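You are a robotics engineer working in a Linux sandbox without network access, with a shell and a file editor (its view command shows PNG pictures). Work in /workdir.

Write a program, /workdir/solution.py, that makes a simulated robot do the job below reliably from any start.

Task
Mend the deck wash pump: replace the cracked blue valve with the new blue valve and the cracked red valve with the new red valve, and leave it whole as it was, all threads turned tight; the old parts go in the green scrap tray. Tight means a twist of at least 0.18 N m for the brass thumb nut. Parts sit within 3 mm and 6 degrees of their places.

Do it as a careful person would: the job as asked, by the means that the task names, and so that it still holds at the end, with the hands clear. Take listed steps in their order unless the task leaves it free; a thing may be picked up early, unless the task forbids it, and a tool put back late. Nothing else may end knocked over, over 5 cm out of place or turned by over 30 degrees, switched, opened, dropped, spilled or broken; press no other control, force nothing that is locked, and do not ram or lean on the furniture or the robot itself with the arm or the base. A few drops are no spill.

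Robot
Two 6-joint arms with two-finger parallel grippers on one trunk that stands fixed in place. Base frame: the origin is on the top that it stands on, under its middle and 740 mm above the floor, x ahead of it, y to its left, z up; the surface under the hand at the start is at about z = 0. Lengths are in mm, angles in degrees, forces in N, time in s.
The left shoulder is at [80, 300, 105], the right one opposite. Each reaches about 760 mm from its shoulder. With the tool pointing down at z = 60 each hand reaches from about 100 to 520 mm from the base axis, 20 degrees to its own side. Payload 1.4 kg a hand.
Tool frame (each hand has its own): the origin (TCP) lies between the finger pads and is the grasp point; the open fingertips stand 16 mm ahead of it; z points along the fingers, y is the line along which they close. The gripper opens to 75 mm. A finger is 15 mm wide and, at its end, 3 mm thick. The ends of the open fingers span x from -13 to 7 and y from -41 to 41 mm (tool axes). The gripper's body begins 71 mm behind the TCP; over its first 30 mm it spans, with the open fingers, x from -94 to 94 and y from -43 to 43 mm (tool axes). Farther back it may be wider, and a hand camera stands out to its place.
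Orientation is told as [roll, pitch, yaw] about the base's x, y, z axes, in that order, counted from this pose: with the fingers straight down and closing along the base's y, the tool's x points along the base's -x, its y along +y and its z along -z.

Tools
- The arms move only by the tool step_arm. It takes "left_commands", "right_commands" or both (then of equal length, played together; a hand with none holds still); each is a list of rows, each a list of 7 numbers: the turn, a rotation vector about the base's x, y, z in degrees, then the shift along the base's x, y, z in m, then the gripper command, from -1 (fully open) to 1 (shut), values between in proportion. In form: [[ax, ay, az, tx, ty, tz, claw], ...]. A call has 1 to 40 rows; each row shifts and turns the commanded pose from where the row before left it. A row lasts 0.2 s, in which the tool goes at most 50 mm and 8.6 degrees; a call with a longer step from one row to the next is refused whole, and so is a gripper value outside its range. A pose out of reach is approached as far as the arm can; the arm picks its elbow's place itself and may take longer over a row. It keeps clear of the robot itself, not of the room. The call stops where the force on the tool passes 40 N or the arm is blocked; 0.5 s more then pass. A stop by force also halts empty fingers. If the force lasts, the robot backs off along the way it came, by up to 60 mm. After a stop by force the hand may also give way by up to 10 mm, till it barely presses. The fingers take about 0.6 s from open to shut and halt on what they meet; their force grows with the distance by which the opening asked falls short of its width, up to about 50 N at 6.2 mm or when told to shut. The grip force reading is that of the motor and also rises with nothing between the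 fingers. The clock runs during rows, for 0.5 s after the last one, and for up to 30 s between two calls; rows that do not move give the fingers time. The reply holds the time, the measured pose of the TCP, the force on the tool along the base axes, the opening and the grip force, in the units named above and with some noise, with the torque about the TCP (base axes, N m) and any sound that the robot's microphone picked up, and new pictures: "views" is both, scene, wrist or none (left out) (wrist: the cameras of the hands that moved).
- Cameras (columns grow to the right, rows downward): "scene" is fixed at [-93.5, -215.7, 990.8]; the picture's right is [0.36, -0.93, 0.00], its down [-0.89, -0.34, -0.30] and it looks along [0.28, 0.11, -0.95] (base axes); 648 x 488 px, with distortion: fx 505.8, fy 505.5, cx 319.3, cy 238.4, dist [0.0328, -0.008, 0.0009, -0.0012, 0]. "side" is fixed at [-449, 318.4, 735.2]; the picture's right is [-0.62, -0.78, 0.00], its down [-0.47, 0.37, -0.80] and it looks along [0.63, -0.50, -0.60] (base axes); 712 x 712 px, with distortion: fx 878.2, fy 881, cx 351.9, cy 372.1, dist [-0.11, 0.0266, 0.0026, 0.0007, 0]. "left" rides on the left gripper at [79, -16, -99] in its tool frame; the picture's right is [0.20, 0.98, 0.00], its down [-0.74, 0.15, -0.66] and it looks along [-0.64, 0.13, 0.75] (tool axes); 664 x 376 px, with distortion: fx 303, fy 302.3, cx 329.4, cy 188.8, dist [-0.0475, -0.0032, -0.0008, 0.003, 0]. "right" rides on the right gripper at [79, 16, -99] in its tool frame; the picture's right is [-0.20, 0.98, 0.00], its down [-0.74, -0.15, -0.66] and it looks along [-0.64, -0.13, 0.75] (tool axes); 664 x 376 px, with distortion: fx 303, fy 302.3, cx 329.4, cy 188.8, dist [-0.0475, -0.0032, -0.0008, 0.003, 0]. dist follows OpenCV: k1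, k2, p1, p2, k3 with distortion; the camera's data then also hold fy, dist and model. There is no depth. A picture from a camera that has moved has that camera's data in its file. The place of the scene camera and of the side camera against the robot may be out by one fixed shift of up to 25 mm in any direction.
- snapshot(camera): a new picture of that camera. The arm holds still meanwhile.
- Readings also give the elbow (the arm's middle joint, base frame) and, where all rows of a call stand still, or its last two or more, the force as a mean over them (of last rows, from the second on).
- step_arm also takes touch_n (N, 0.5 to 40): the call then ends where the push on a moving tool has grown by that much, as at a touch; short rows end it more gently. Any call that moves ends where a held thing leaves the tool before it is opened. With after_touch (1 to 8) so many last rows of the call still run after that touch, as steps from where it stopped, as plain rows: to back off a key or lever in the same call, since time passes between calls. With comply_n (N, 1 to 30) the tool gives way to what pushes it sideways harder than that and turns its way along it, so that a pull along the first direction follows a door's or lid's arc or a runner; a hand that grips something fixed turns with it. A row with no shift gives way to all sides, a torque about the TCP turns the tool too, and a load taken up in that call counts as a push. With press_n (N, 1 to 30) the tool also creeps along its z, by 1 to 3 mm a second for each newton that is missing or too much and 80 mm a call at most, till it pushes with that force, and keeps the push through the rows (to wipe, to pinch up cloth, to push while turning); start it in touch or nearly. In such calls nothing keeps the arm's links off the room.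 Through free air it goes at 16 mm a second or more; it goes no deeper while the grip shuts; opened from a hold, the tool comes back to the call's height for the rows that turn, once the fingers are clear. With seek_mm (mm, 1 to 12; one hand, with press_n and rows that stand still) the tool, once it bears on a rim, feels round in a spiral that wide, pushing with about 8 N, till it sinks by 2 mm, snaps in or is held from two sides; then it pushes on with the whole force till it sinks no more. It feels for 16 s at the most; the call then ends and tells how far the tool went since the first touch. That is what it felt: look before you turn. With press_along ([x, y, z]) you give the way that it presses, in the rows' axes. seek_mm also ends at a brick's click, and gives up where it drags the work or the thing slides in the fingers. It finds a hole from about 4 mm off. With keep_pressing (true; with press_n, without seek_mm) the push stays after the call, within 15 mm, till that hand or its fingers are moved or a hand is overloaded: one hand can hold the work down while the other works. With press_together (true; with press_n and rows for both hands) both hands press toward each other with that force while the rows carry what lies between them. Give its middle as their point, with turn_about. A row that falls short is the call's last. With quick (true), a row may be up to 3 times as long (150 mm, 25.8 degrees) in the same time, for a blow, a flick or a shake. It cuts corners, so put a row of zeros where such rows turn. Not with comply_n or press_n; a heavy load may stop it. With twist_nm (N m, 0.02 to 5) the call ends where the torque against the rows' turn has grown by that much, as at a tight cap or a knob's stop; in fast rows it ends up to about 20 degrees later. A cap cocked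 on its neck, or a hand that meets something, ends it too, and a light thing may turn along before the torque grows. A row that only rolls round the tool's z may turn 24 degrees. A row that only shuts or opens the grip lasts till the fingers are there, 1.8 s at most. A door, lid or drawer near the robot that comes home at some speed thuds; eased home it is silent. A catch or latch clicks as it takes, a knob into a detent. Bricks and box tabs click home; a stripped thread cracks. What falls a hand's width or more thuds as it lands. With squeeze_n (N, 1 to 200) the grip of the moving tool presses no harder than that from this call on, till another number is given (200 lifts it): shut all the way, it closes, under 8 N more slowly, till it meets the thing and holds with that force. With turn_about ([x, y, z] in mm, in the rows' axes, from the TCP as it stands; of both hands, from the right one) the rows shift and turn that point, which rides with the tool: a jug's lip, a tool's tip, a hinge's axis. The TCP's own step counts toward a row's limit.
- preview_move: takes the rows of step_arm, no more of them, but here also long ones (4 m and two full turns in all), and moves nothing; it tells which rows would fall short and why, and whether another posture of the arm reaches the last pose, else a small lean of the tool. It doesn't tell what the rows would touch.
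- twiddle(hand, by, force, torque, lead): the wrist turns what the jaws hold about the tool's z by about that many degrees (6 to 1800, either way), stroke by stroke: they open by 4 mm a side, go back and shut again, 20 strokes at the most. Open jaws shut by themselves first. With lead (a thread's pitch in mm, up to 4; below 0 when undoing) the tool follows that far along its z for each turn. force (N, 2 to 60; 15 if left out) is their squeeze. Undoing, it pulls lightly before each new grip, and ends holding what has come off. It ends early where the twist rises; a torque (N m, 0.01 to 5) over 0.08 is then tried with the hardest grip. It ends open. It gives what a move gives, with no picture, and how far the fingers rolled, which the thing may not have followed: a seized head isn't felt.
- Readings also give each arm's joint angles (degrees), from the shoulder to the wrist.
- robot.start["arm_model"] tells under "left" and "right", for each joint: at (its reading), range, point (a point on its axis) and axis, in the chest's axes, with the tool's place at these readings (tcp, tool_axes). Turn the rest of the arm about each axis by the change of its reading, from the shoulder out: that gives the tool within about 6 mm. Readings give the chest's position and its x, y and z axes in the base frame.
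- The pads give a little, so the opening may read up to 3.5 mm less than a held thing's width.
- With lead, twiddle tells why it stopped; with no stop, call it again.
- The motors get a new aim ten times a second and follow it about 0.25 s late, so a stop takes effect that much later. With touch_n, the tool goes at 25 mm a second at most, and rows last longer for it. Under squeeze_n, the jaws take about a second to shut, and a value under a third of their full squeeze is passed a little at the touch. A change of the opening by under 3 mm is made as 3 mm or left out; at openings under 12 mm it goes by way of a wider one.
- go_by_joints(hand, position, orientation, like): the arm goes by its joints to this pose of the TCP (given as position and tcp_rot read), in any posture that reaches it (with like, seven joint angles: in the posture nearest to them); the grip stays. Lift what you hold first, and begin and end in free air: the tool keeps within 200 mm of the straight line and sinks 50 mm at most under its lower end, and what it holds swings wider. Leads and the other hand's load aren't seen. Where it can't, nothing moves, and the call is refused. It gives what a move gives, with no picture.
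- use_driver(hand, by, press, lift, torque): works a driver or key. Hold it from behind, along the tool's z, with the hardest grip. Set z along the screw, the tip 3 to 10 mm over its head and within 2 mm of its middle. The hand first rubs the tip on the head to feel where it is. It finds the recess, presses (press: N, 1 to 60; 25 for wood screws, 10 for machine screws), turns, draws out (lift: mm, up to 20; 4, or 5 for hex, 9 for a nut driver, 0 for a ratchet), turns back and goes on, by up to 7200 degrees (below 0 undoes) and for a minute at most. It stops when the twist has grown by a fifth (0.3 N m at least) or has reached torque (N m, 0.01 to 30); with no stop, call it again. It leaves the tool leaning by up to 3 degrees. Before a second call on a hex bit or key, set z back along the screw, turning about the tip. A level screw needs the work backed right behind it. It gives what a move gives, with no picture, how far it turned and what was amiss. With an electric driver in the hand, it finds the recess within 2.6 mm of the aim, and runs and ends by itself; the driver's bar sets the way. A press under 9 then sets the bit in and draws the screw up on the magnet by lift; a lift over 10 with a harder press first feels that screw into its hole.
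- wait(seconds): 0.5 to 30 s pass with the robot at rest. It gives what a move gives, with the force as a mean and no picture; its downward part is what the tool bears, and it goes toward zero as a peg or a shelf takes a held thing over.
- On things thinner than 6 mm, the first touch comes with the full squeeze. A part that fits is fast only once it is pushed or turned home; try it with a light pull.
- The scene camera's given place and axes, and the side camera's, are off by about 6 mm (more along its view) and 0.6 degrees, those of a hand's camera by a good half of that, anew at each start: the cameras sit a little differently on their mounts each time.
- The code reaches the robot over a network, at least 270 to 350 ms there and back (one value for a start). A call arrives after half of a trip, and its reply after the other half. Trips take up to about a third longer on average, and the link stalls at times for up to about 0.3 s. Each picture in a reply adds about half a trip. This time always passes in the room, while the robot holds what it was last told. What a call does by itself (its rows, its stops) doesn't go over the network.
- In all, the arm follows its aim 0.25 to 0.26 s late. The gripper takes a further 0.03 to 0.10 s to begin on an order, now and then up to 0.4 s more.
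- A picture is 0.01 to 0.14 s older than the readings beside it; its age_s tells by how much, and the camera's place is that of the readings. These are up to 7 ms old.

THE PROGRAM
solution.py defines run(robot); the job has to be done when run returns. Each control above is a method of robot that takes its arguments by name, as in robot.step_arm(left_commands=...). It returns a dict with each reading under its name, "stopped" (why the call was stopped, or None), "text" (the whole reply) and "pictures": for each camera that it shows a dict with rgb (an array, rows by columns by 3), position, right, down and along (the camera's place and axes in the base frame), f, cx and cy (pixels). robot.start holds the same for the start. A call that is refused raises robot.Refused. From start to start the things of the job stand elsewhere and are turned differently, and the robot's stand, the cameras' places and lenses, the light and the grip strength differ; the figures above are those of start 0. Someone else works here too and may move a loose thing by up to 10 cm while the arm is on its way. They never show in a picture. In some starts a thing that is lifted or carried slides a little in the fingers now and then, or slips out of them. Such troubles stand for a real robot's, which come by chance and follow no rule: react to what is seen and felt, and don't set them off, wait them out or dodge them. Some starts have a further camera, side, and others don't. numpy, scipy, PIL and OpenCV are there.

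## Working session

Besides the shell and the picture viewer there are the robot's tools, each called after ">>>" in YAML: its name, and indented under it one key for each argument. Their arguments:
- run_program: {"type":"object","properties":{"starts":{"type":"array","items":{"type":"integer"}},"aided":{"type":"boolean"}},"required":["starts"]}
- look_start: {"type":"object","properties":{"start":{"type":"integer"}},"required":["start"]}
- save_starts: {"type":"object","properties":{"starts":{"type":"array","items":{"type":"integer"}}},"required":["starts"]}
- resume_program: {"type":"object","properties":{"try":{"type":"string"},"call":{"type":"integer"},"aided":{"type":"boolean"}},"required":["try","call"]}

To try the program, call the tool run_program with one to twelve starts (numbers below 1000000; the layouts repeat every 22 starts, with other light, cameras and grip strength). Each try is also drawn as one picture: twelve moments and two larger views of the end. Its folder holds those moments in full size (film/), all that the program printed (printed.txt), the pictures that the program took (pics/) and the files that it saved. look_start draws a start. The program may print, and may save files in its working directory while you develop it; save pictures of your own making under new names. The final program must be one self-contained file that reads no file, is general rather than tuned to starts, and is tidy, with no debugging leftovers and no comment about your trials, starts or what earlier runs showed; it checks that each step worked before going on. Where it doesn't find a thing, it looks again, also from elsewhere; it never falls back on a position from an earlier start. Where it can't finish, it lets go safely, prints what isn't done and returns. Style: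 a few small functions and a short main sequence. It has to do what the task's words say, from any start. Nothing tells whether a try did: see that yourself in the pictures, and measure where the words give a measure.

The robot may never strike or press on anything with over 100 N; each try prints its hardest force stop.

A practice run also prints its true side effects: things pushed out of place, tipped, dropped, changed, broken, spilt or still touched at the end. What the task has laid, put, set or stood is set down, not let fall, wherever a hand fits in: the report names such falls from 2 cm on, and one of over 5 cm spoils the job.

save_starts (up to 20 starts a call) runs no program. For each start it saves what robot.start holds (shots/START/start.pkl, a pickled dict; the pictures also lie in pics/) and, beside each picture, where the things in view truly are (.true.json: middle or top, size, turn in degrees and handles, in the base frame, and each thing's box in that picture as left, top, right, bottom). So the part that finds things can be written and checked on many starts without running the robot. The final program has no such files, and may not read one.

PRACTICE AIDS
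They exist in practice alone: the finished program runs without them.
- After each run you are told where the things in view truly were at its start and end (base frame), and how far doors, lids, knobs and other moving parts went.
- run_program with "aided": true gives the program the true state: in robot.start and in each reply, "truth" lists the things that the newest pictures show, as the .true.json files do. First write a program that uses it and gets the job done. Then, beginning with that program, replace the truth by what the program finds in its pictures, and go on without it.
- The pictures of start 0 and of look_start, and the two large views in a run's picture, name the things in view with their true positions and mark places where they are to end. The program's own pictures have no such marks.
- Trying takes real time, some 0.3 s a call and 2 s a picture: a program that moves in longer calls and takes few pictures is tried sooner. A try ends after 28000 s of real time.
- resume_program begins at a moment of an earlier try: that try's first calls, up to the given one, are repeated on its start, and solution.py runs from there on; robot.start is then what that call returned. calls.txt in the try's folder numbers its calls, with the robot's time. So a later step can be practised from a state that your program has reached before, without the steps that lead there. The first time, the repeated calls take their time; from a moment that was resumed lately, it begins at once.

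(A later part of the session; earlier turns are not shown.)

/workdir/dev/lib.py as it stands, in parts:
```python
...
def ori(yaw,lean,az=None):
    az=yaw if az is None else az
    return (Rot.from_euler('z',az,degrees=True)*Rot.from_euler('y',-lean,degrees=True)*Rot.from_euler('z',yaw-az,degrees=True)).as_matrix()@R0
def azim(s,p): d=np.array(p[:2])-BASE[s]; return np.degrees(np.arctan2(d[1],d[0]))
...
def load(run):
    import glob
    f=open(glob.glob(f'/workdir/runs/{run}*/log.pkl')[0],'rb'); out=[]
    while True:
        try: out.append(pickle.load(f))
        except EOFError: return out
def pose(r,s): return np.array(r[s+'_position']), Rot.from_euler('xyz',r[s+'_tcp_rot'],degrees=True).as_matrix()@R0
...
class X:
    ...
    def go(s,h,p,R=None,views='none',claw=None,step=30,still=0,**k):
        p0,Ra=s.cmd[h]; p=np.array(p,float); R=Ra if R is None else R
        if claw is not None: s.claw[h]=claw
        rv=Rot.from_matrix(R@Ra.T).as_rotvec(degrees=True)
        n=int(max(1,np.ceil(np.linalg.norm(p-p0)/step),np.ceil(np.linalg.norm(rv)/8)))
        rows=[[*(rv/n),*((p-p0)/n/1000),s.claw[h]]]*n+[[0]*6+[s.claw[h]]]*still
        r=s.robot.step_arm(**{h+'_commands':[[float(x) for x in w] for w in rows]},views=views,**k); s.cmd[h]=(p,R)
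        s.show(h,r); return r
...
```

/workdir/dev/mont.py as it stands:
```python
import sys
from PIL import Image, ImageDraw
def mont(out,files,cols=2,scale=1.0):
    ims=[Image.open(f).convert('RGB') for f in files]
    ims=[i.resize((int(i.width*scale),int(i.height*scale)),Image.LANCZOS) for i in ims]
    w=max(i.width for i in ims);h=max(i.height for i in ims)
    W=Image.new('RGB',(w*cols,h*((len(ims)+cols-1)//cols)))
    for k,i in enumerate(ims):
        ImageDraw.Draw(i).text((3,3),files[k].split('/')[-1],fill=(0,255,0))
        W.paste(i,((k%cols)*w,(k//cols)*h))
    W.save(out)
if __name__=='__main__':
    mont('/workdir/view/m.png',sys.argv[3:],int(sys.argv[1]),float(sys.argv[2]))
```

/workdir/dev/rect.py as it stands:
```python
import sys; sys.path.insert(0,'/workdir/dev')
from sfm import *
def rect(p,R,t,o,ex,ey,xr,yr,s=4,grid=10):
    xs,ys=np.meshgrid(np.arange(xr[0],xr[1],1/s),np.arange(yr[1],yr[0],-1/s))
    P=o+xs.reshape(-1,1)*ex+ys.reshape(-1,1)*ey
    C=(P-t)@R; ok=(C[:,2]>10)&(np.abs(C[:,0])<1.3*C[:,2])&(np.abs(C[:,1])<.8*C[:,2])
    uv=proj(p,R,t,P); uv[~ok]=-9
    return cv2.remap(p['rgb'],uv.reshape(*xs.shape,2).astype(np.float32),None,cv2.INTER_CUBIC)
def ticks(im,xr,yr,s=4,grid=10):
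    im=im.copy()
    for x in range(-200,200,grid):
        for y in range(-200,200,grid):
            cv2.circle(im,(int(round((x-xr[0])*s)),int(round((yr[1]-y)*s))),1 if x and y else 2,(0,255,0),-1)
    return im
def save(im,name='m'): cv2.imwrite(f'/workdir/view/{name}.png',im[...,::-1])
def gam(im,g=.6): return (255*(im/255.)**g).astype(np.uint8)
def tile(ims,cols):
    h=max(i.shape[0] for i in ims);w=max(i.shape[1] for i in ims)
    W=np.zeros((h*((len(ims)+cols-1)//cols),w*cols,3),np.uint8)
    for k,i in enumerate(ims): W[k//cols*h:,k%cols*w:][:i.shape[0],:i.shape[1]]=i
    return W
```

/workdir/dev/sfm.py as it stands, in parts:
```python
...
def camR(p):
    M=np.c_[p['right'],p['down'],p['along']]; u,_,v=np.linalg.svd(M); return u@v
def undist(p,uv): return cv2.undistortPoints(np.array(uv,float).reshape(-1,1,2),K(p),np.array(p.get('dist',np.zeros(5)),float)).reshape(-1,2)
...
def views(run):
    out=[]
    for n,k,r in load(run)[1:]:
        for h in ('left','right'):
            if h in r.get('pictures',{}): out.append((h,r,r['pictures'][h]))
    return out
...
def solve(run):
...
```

View /workdir/view/m.png

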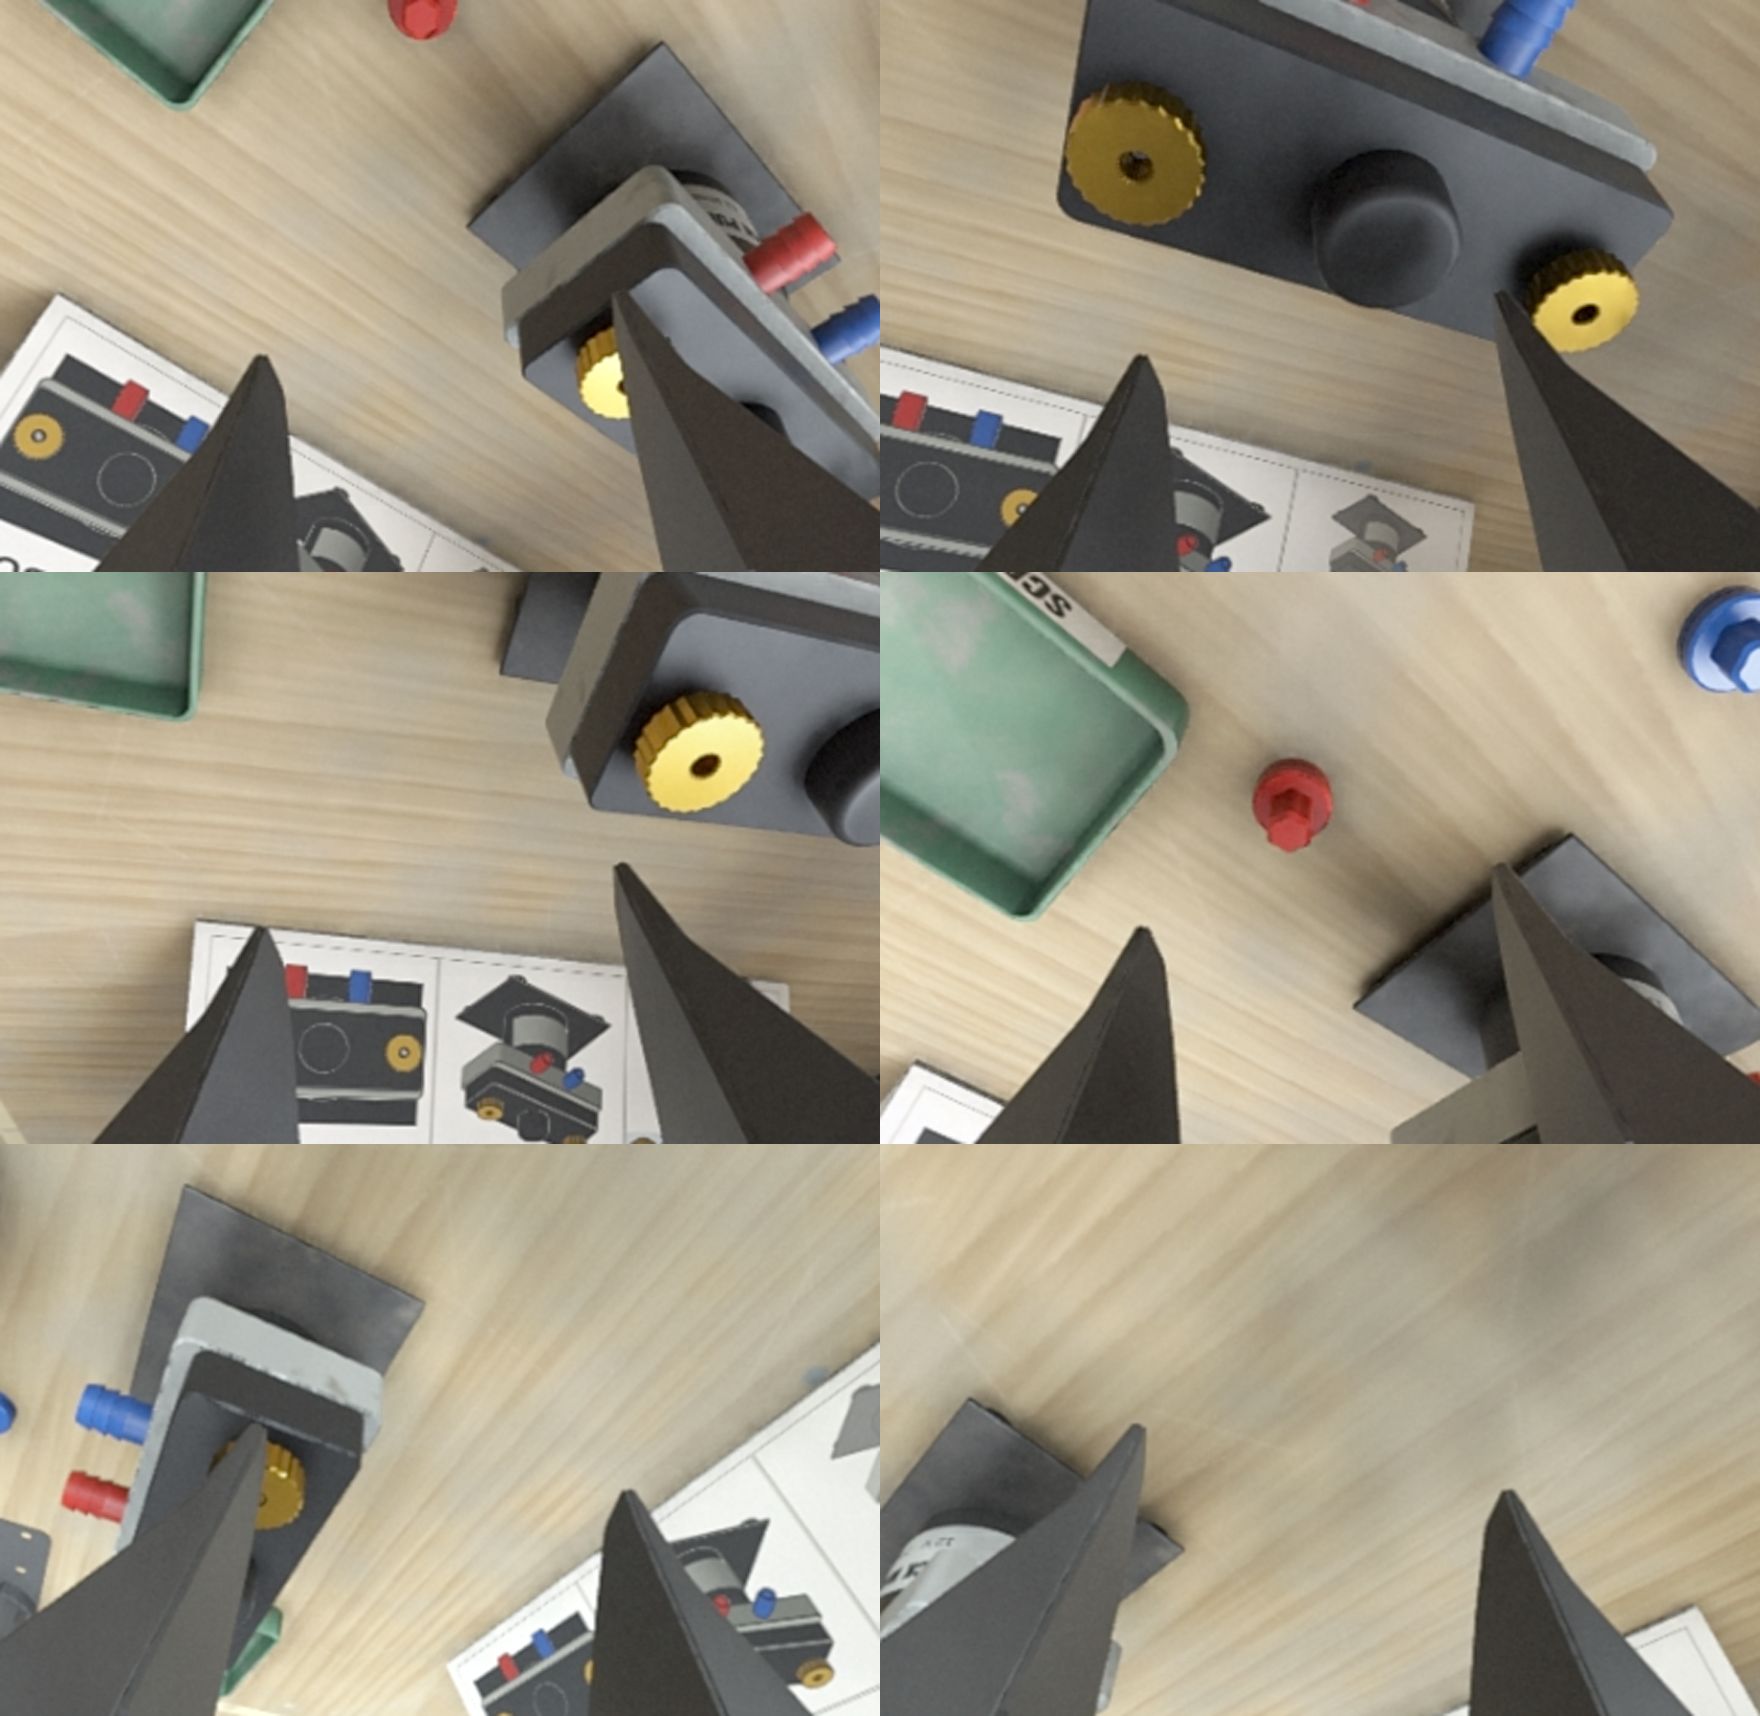

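```bash
cd /workdir; cat > dev/tri0.py <<'E'
import sys; sys.path.insert(0,'/workdir/dev')
from rect import *
def triang(obs):
    A=np.zeros((3,3));b=np.zeros(3)
    for p,R,t,uv in obs:
        d=R@np.r_[undist(p,uv)[0],1]; d/=np.linalg.norm(d); M=np.eye(3)-np.outer(d,d); A+=M;b+=M@t
    return np.linalg.solve(A,b)
E
python3 - <<'E'
import sys; sys.path.insert(0,'/workdir/dev')
from tri0 import *
V=views('004_start1'); Rs,ts=pickle.load(open('dev/true_004_start1.pkl','rb'))
def o(i,x,y): return V[i][2],Rs[i],ts[i],[((x%880)+.5)/2.2-.5+130,((y%572)+.5)/2.2-.5]
a=triang([o(3,1135,165),o(8,706,766)]); print(a)
d=Rs[3]@np.r_[undist(V[3][2],o(3,1585,314)[3])[0],1]; b=ts[3]+d*(a[2]-ts[3][2])/d[2]; print(b,np.linalg.norm(a-b))
c=(a+b)/2;c[2]=0; ex=(a-b)/np.linalg.norm(a-b); ez=np.array([0,0,1.]); ey=np.cross(ez,ex); print(c,np.degrees(np.arctan2(ex[1],ex[0])))
ims=[]
for i,z in ((3,122),(1,122),(1,103),(1,6)):
    ims.append(ticks(gam(rect(V[i][2],Rs[i],ts[i],c+ez*z,ex,ey,(-90,90),(-60,60),5)),(-90,90),(-60,60),5))
ims.append(ticks(gam(rect(V[1][2],Rs[1],ts[1],c+ex*74+ez*90,ey,ez,(-90,90),(-60,60),5)),(-90,90),(-60,60),5))
ims.append(ticks(gam(rect(V[5][2],Rs[5],ts[5],c+ex*0+ez*90,ey,ez,(-90,90),(-60,60),5)),(-90,90),(-60,60),5))
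save(tile(ims[:5],2))
E
```

```text
[173.5  -76.98 137.84]
[170.56  38.75 137.84] 115.7681165304116
[172.03 -19.12   0.  ] -88.54128803383043
```

View /workdir/view/m.png

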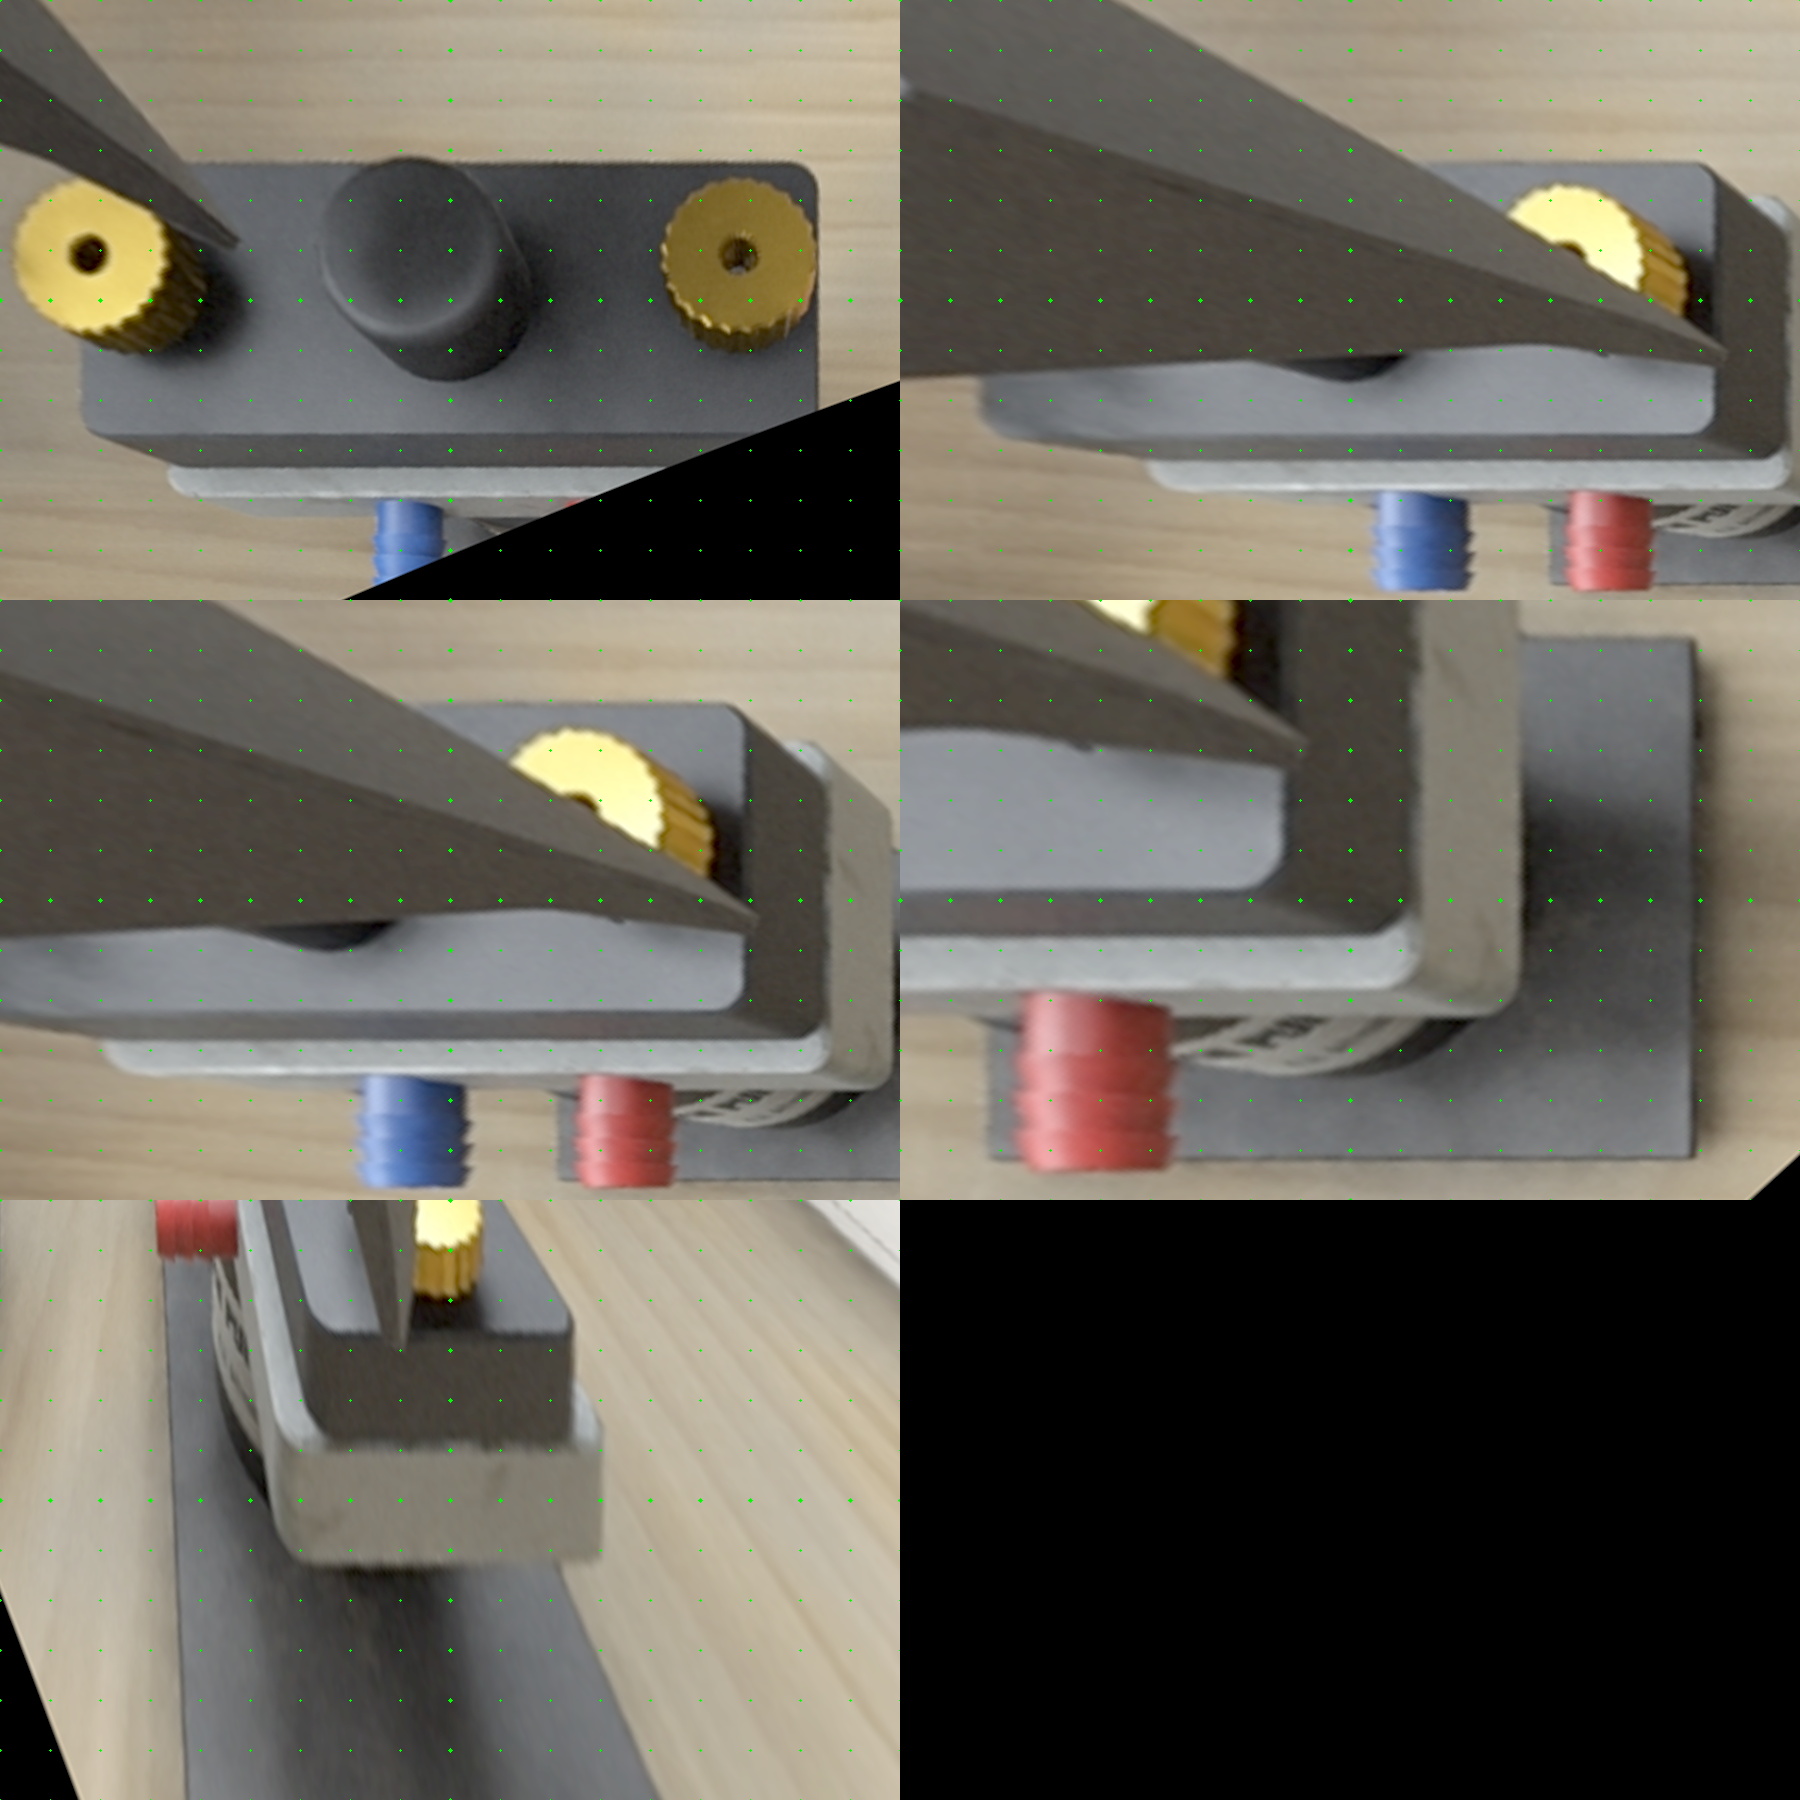

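```bash
cd /workdir
cat > solution.py <<'E'
import sys; sys.path.insert(0,'/workdir/dev')
from lib import *
def run(robot):
    sys.stdout=open('out.txt','w')
    x=X(robot)
    for h,sg,p in (('right',-1,[100,-480,120]),('left',1,[190,170,90])):
        x.go(h,[230,sg*290,160],ori(0,5))
        az=azim(h,p)
        x.go(h,[p[0],p[1],160],ori(az,0))
        x.go(h,p,ori(az,-20))
        for c in (-1,-.33,.33,1):
            x.go(h,p,None,'wrist',claw=c,still=6)
    sys.stdout.flush()
E
```

```text
(no output)
```

>>> run_program:
  starts: [1,4]

```text
start 1: the program ran to its end; ended at 32 s after 14 calls; force stops 0; side effects: none; picture: runs/005_start1/film.png
truly, at the start (base frame, mm): deck wash pump middle [164.0, -21.0, 65.0], turned -89.0 degrees; new blue valve middle [55.0, -108.0, 13.0], turned -88.0 degrees; new red valve middle [166.0, -163.0, 13.0], turned -82.0 degrees; black pump head middle [166.0, -21.0, 120.0], turned -89.0 degrees; brass thumb nut middle [165.0, 37.0, 130.0], turned -89.0 degrees; brass thumb nut middle [168.0, -79.0, 130.0], turned -89.0 degrees; green scrap tray top [203.0, -257.0, 4.0], turned 86.0 degrees; green scrap tray middle [203.0, -257.0, 13.0], turned -94.0 degrees; brown plug middle [342.0, -523.0, 7.0], turned 0.0 degrees; purple plug middle [256.0, -523.0, 7.0], turned 0.0 degrees; orange plug middle [299.0, -547.0, 7.0], turned 0.0 degrees; pump leaflet middle [497.0, -9.0, 133.0], turned -94.0 degrees; grey plug middle [213.0, -547.0, 7.0], turned 0.0 degrees
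truly, at the end (base frame, mm): deck wash pump middle [164.0, -21.0, 65.0], turned -89.0 degrees; new blue valve middle [55.0, -108.0, 13.0], turned -88.0 degrees; new red valve middle [166.0, -163.0, 13.0], turned -82.0 degrees; black pump head middle [166.0, -21.0, 120.0], turned -89.0 degrees; brass thumb nut middle [165.0, 37.0, 130.0], turned -89.0 degrees; brass thumb nut middle [168.0, -79.0, 130.0], turned -89.0 degrees; green scrap tray top [203.0, -257.0, 4.0], turned 86.0 degrees; grey plug middle [213.0, -547.0, 7.0], turned 0.0 degrees; purple plug middle [256.0, -523.0, 7.0], turned 0.0 degrees; orange plug middle [299.0, -547.0, 7.0], turned 0.0 degrees; brown plug middle [342.0, -523.0, 7.0], turned 0.0 degrees; green scrap tray middle [203.0, -257.0, 13.0], turned -94.0 degrees; pump leaflet middle [497.0, -9.0, 133.0], turned -94.0 degrees

start 4: the program ran to its end; ended at 32 s after 14 calls; force stops 0; side effects: none; picture: runs/005_start4/film.png
truly, at the start (base frame, mm): deck wash pump middle [168.0, -39.0, 65.0], turned -84.0 degrees; new blue valve middle [176.0, -230.0, 13.0], turned -76.0 degrees; new red valve middle [127.0, -169.0, 13.0], turned -83.0 degrees; black pump head middle [170.0, -39.0, 120.0], turned -84.0 degrees; brass thumb nut middle [165.0, 19.0, 130.0], turned -84.0 degrees; brass thumb nut middle [176.0, -96.0, 130.0], turned -84.0 degrees; green scrap tray top [296.0, -231.0, 4.0], turned 86.0 degrees; green scrap tray middle [296.0, -231.0, 13.0], turned -94.0 degrees; brown plug middle [342.0, -523.0, 7.0], turned 0.0 degrees; purple plug middle [256.0, -523.0, 7.0], turned 0.0 degrees; orange plug middle [299.0, -547.0, 7.0], turned 0.0 degrees; pump leaflet middle [501.0, -89.0,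 133.0], turned -99.0 degrees; grey plug middle [213.0, -547.0, 7.0], turned 0.0 degrees
truly, at the end (base frame, mm): deck wash pump middle [168.0, -39.0, 65.0], turned -84.0 degrees; new blue valve middle [176.0, -230.0, 13.0], turned -76.0 degrees; new red valve middle [127.0, -169.0, 13.0], turned -83.0 degrees; black pump head middle [170.0, -39.0, 120.0], turned -84.0 degrees; brass thumb nut middle [165.0, 19.0, 130.0], turned -84.0 degrees; brass thumb nut middle [176.0, -96.0, 130.0], turned -84.0 degrees; green scrap tray top [296.0, -231.0, 4.0], turned 86.0 degrees; grey plug middle [213.0, -547.0, 7.0], turned 0.0 degrees; purple plug middle [256.0, -523.0, 7.0], turned 0.0 degrees; orange plug middle [299.0, -547.0, 7.0], turned 0.0 degrees; brown plug middle [342.0, -523.0, 7.0], turned 0.0 degrees; green scrap tray middle [296.0, -231.0, 13.0], turned -94.0 degrees; pump leaflet middle [501.0, -89.0, 133.0], turned -99.0 degrees
```

```bash
cd /workdir; python3 - <<'E'
import sys; sys.path.insert(0,'/workdir/dev')
from tri0 import *
V=views('005_start1')
for h,r,p in V: print(h,r[h+'_grip_width'],p['f'],p['cx'],p['cy'],p['rgb'].shape)
save(tile([gam(cv2.resize(V[i][2]['rgb'][106:376,90:610],None,fx=2,fy=2,interpolation=cv2.INTER_CUBIC),.55) for i in (0,4,1,5,3,7)],2))
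import glob
for s in range(0,40,4):
    d=pickle.load(open(f'shots/{s}/start.pkl','rb')); print([(p['f'],p['cx'],p['cy'],p['rgb'].shape[:2]) for p in (d['pictures']['left'],d['pictures']['right'])],[((d['pictures'][h]['position']-pose(d,h)[0])@pose(d,h)[1]).round(1) for h in ('left','right')])
E
```

```text
right 75.0 303.0 329.4 188.8 (376, 664, 3)
right 50.1 303.0 329.4 188.8 (376, 664, 3)
right 25.0 303.0 329.4 188.8 (376, 664, 3)
right 0.0 303.0 329.4 188.8 (376, 664, 3)
left 75.0 303.0 329.4 188.8 (376, 664, 3)
left 50.1 303.0 329.4 188.8 (376, 664, 3)
left 25.0 303.0 329.4 188.8 (376, 664, 3)
left 0.0 303.0 329.4 188.8 (376, 664, 3)
[(303.0, 329.4, 188.8, (376, 664)), (303.0, 329.4, 188.8, (376, 664))] [array([ 78.9, -15.4, -99.6]), array([ 79.2,  16.2, -99.8])]
[(303.0, 329.4, 188.8, (376, 664)), (303.0, 329.4, 188.8, (376, 664))] [array([ 79.8, -16.5, -99.4]), array([ 78.8,  16.1, -99.8])]
[(303.0, 329.4, 188.8, (376, 664)), (303.0, 329.4, 188.8, (376, 664))] [array([ 78.6, -15.7, -99.7]), array([ 79.1,  16.5, -99.8])]
[(303.0, 329.4, 188.8, (376, 664)), (303.0, 329.4, 188.8, (376, 664))] [array([ 79.3, -15.7, -99.5]), array([  79.3,   16.1, -100. ])]
[(303.0, 329.4, 188.8, (376, 664)), (303.0, 329.4, 188.8, (376, 664))] [array([ 78.3, -16.5, -99.7]), array([ 79.2,  16.9, -99.9])]
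[(303.0, 329.4, 188.8, (376, 664)), (303.0, 329.4, 188.8, (376, 664))] [array([ 79.6, -16.1, -99.4]), array([  78.8,   16.2, -100.1])]
[(303.0, 329.4, 188.8, (376, 664)), (303.0, 329.4, 188.8, (376, 664))] [array([ 80. , -16.7, -99.5]), array([  78.9,   16.3, -100.2])]
[(303.0, 329.4, 188.8, (376, 664)), (303.0, 329.4, 188.8, (376, 664))] [array([ 78.7, -17.4, -99.6]), array([ 79.1,  16.5, -99.9])]
[(303.0, 329.4, 188.8, (376, 664)), (303.0, 329.4, 188.8, (376, 664))] [array([ 79.4, -16. , -99.4]), array([ 79. ,  16.1, -99.7])]
[(303.0, 329.4, 188.8, (376, 664)), (303.0, 329.4, 188.8, (376, 664))] [array([ 78.4, -16.1, -99.4]), array([ 79.4,  16.4, -99.5])]
```

View /workdir/view/m.png

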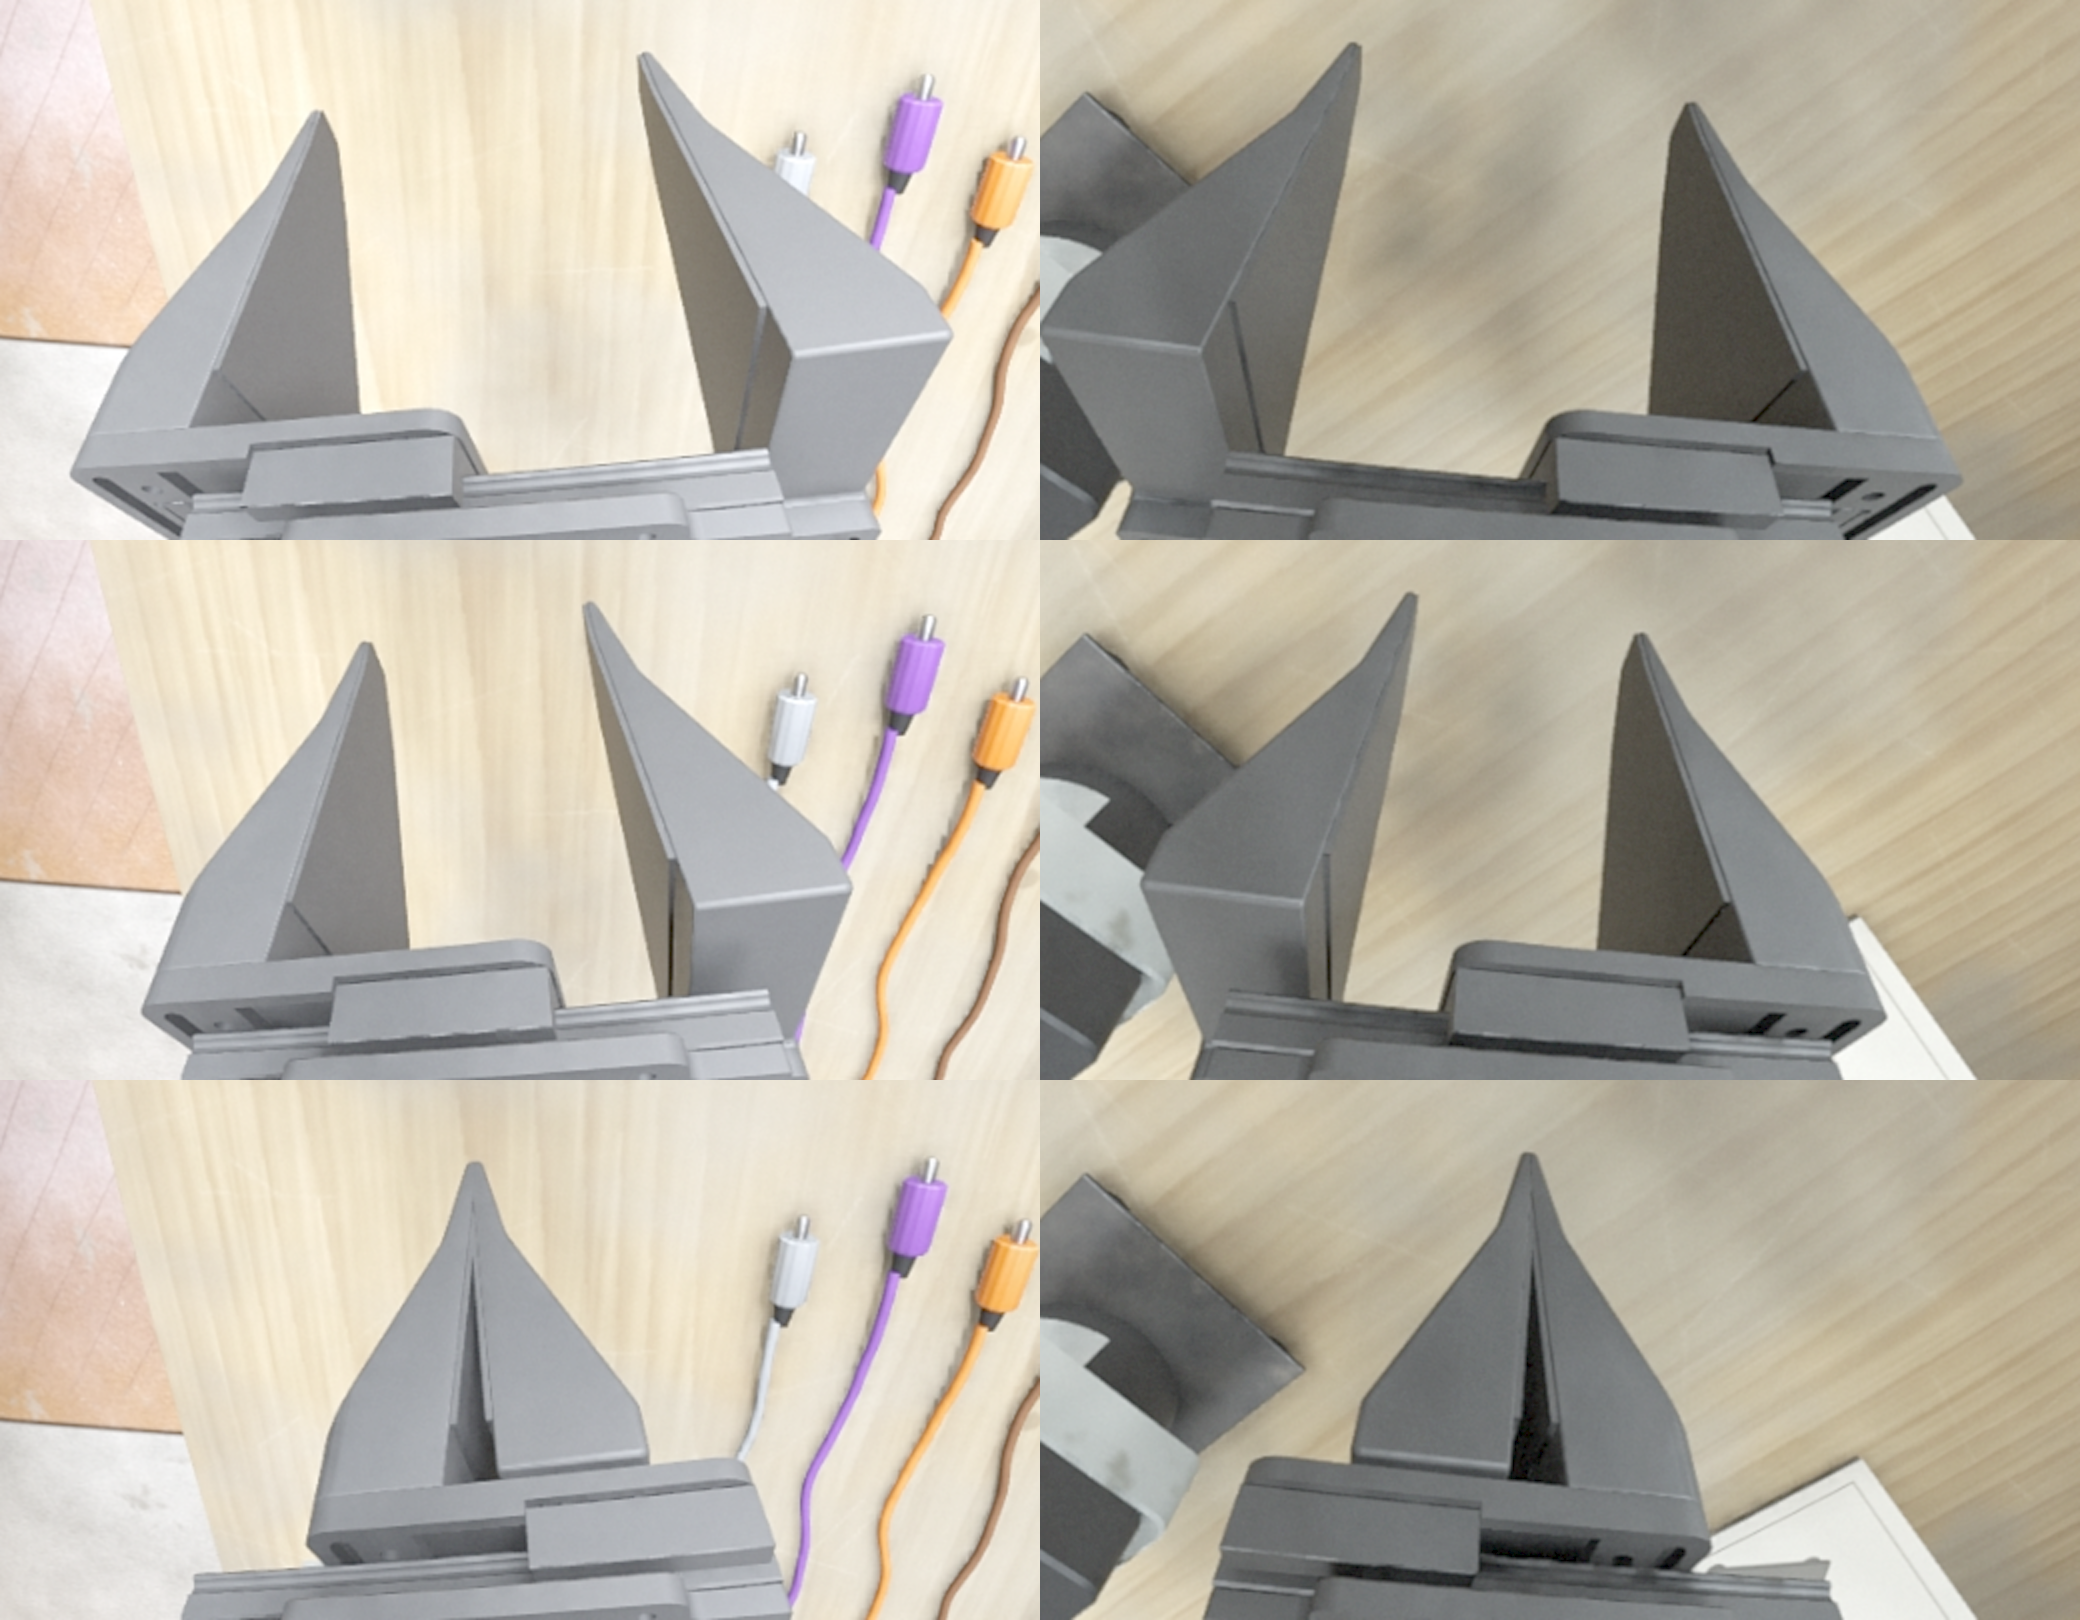

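```bash
cd /workdir; python3 - <<'E'
import sys; sys.path.insert(0,'/workdir/dev')
from tri0 import *
V=views('005_start1')
A={'tip':[(320,112),(367,103),(472,83)],'kink':[(268,188),(322,180),(443,160)],'outer':[(128,352),(195,342),(340,328)],'pad':[(218,371),(291,363),(458,346)],'far':[(337,150),(385,132)],'base':[(92,437),(163,429),(322,420)],'ibase':[(189,427),(267,420),(444,404)]}
B={'tip':[(644,53),(590,62),(478,83)],'kink':[(708,122),(640,131),(507,155)],'outer':[(924,287),(828,298),(640,325)],'c2':[(952,335),(852,345),(647,373)],'ic':[(795,354),(697,368),(499,390)],'pad':[(764,306),(674,319),(489,340)]}
for S,sg in((A,-1),(B,1)):
  for k,pts in S.items():
    obs=[]
    for i,(x,y) in zip((0,1,3),pts):
        h,r,p=V[i]; t,R=pose(r,h)
        obs.append((p,R.T@camR(p),(p['position']-t)@R+np.array([2.7,1.05,-4.15])-[0,sg*r['right_grip_width']/2,0],[(x+.5)/2-.5+90,(y+.5)/2-.5+106]))
    print(sg,k,triang(obs))
E
```

```text
-1 tip [ 6.04 -0.54 14.14]
-1 kink [  6.82  -6.11 -12.64]
-1 outer [  7.4  -20.88 -49.96]
-1 pad [  8.21  -1.7  -56.08]
-1 far [3.46 4.74 2.85]
-1 base [  5.94 -21.75 -64.02]
-1 ibase [  8.04  -3.44 -64.73]
1 tip [ 7.62  1.33 11.99]
1 kink [  8.53   7.04 -15.85]
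1 outer [  8.04  24.02 -55.96]
1 c2 [  8.59  23.51 -63.54]
1 ic [  9.43   4.4  -64.16]
1 pad [  9.4    3.23 -56.61]
```

```bash
cd /workdir; python3 - <<'E'
import sys; sys.path.insert(0,'/workdir/dev')
from tri0 import *
V=views('005_start1')
ims=[]
for i,m in ((0,[2.7,1.05,-4.15]),(4,[-1.2,-.75,-1.8])):
  h,r,p=V[i]; t,R=pose(r,h)
  for sg in (-1,1):
    im=rect(p,R.T@camR(p),(p['position']-t)@R+np.array(m),np.array([0,sg*37.8,0]),np.array([1,0,0.]),np.array([0,-sg*.035,1.]),(-45,20),(-70,25),7)
    ims.append(ticks(gam(im),(-45,20),(-70,25),7))
save(tile(ims,4))
E
```

```text
(no output)
```

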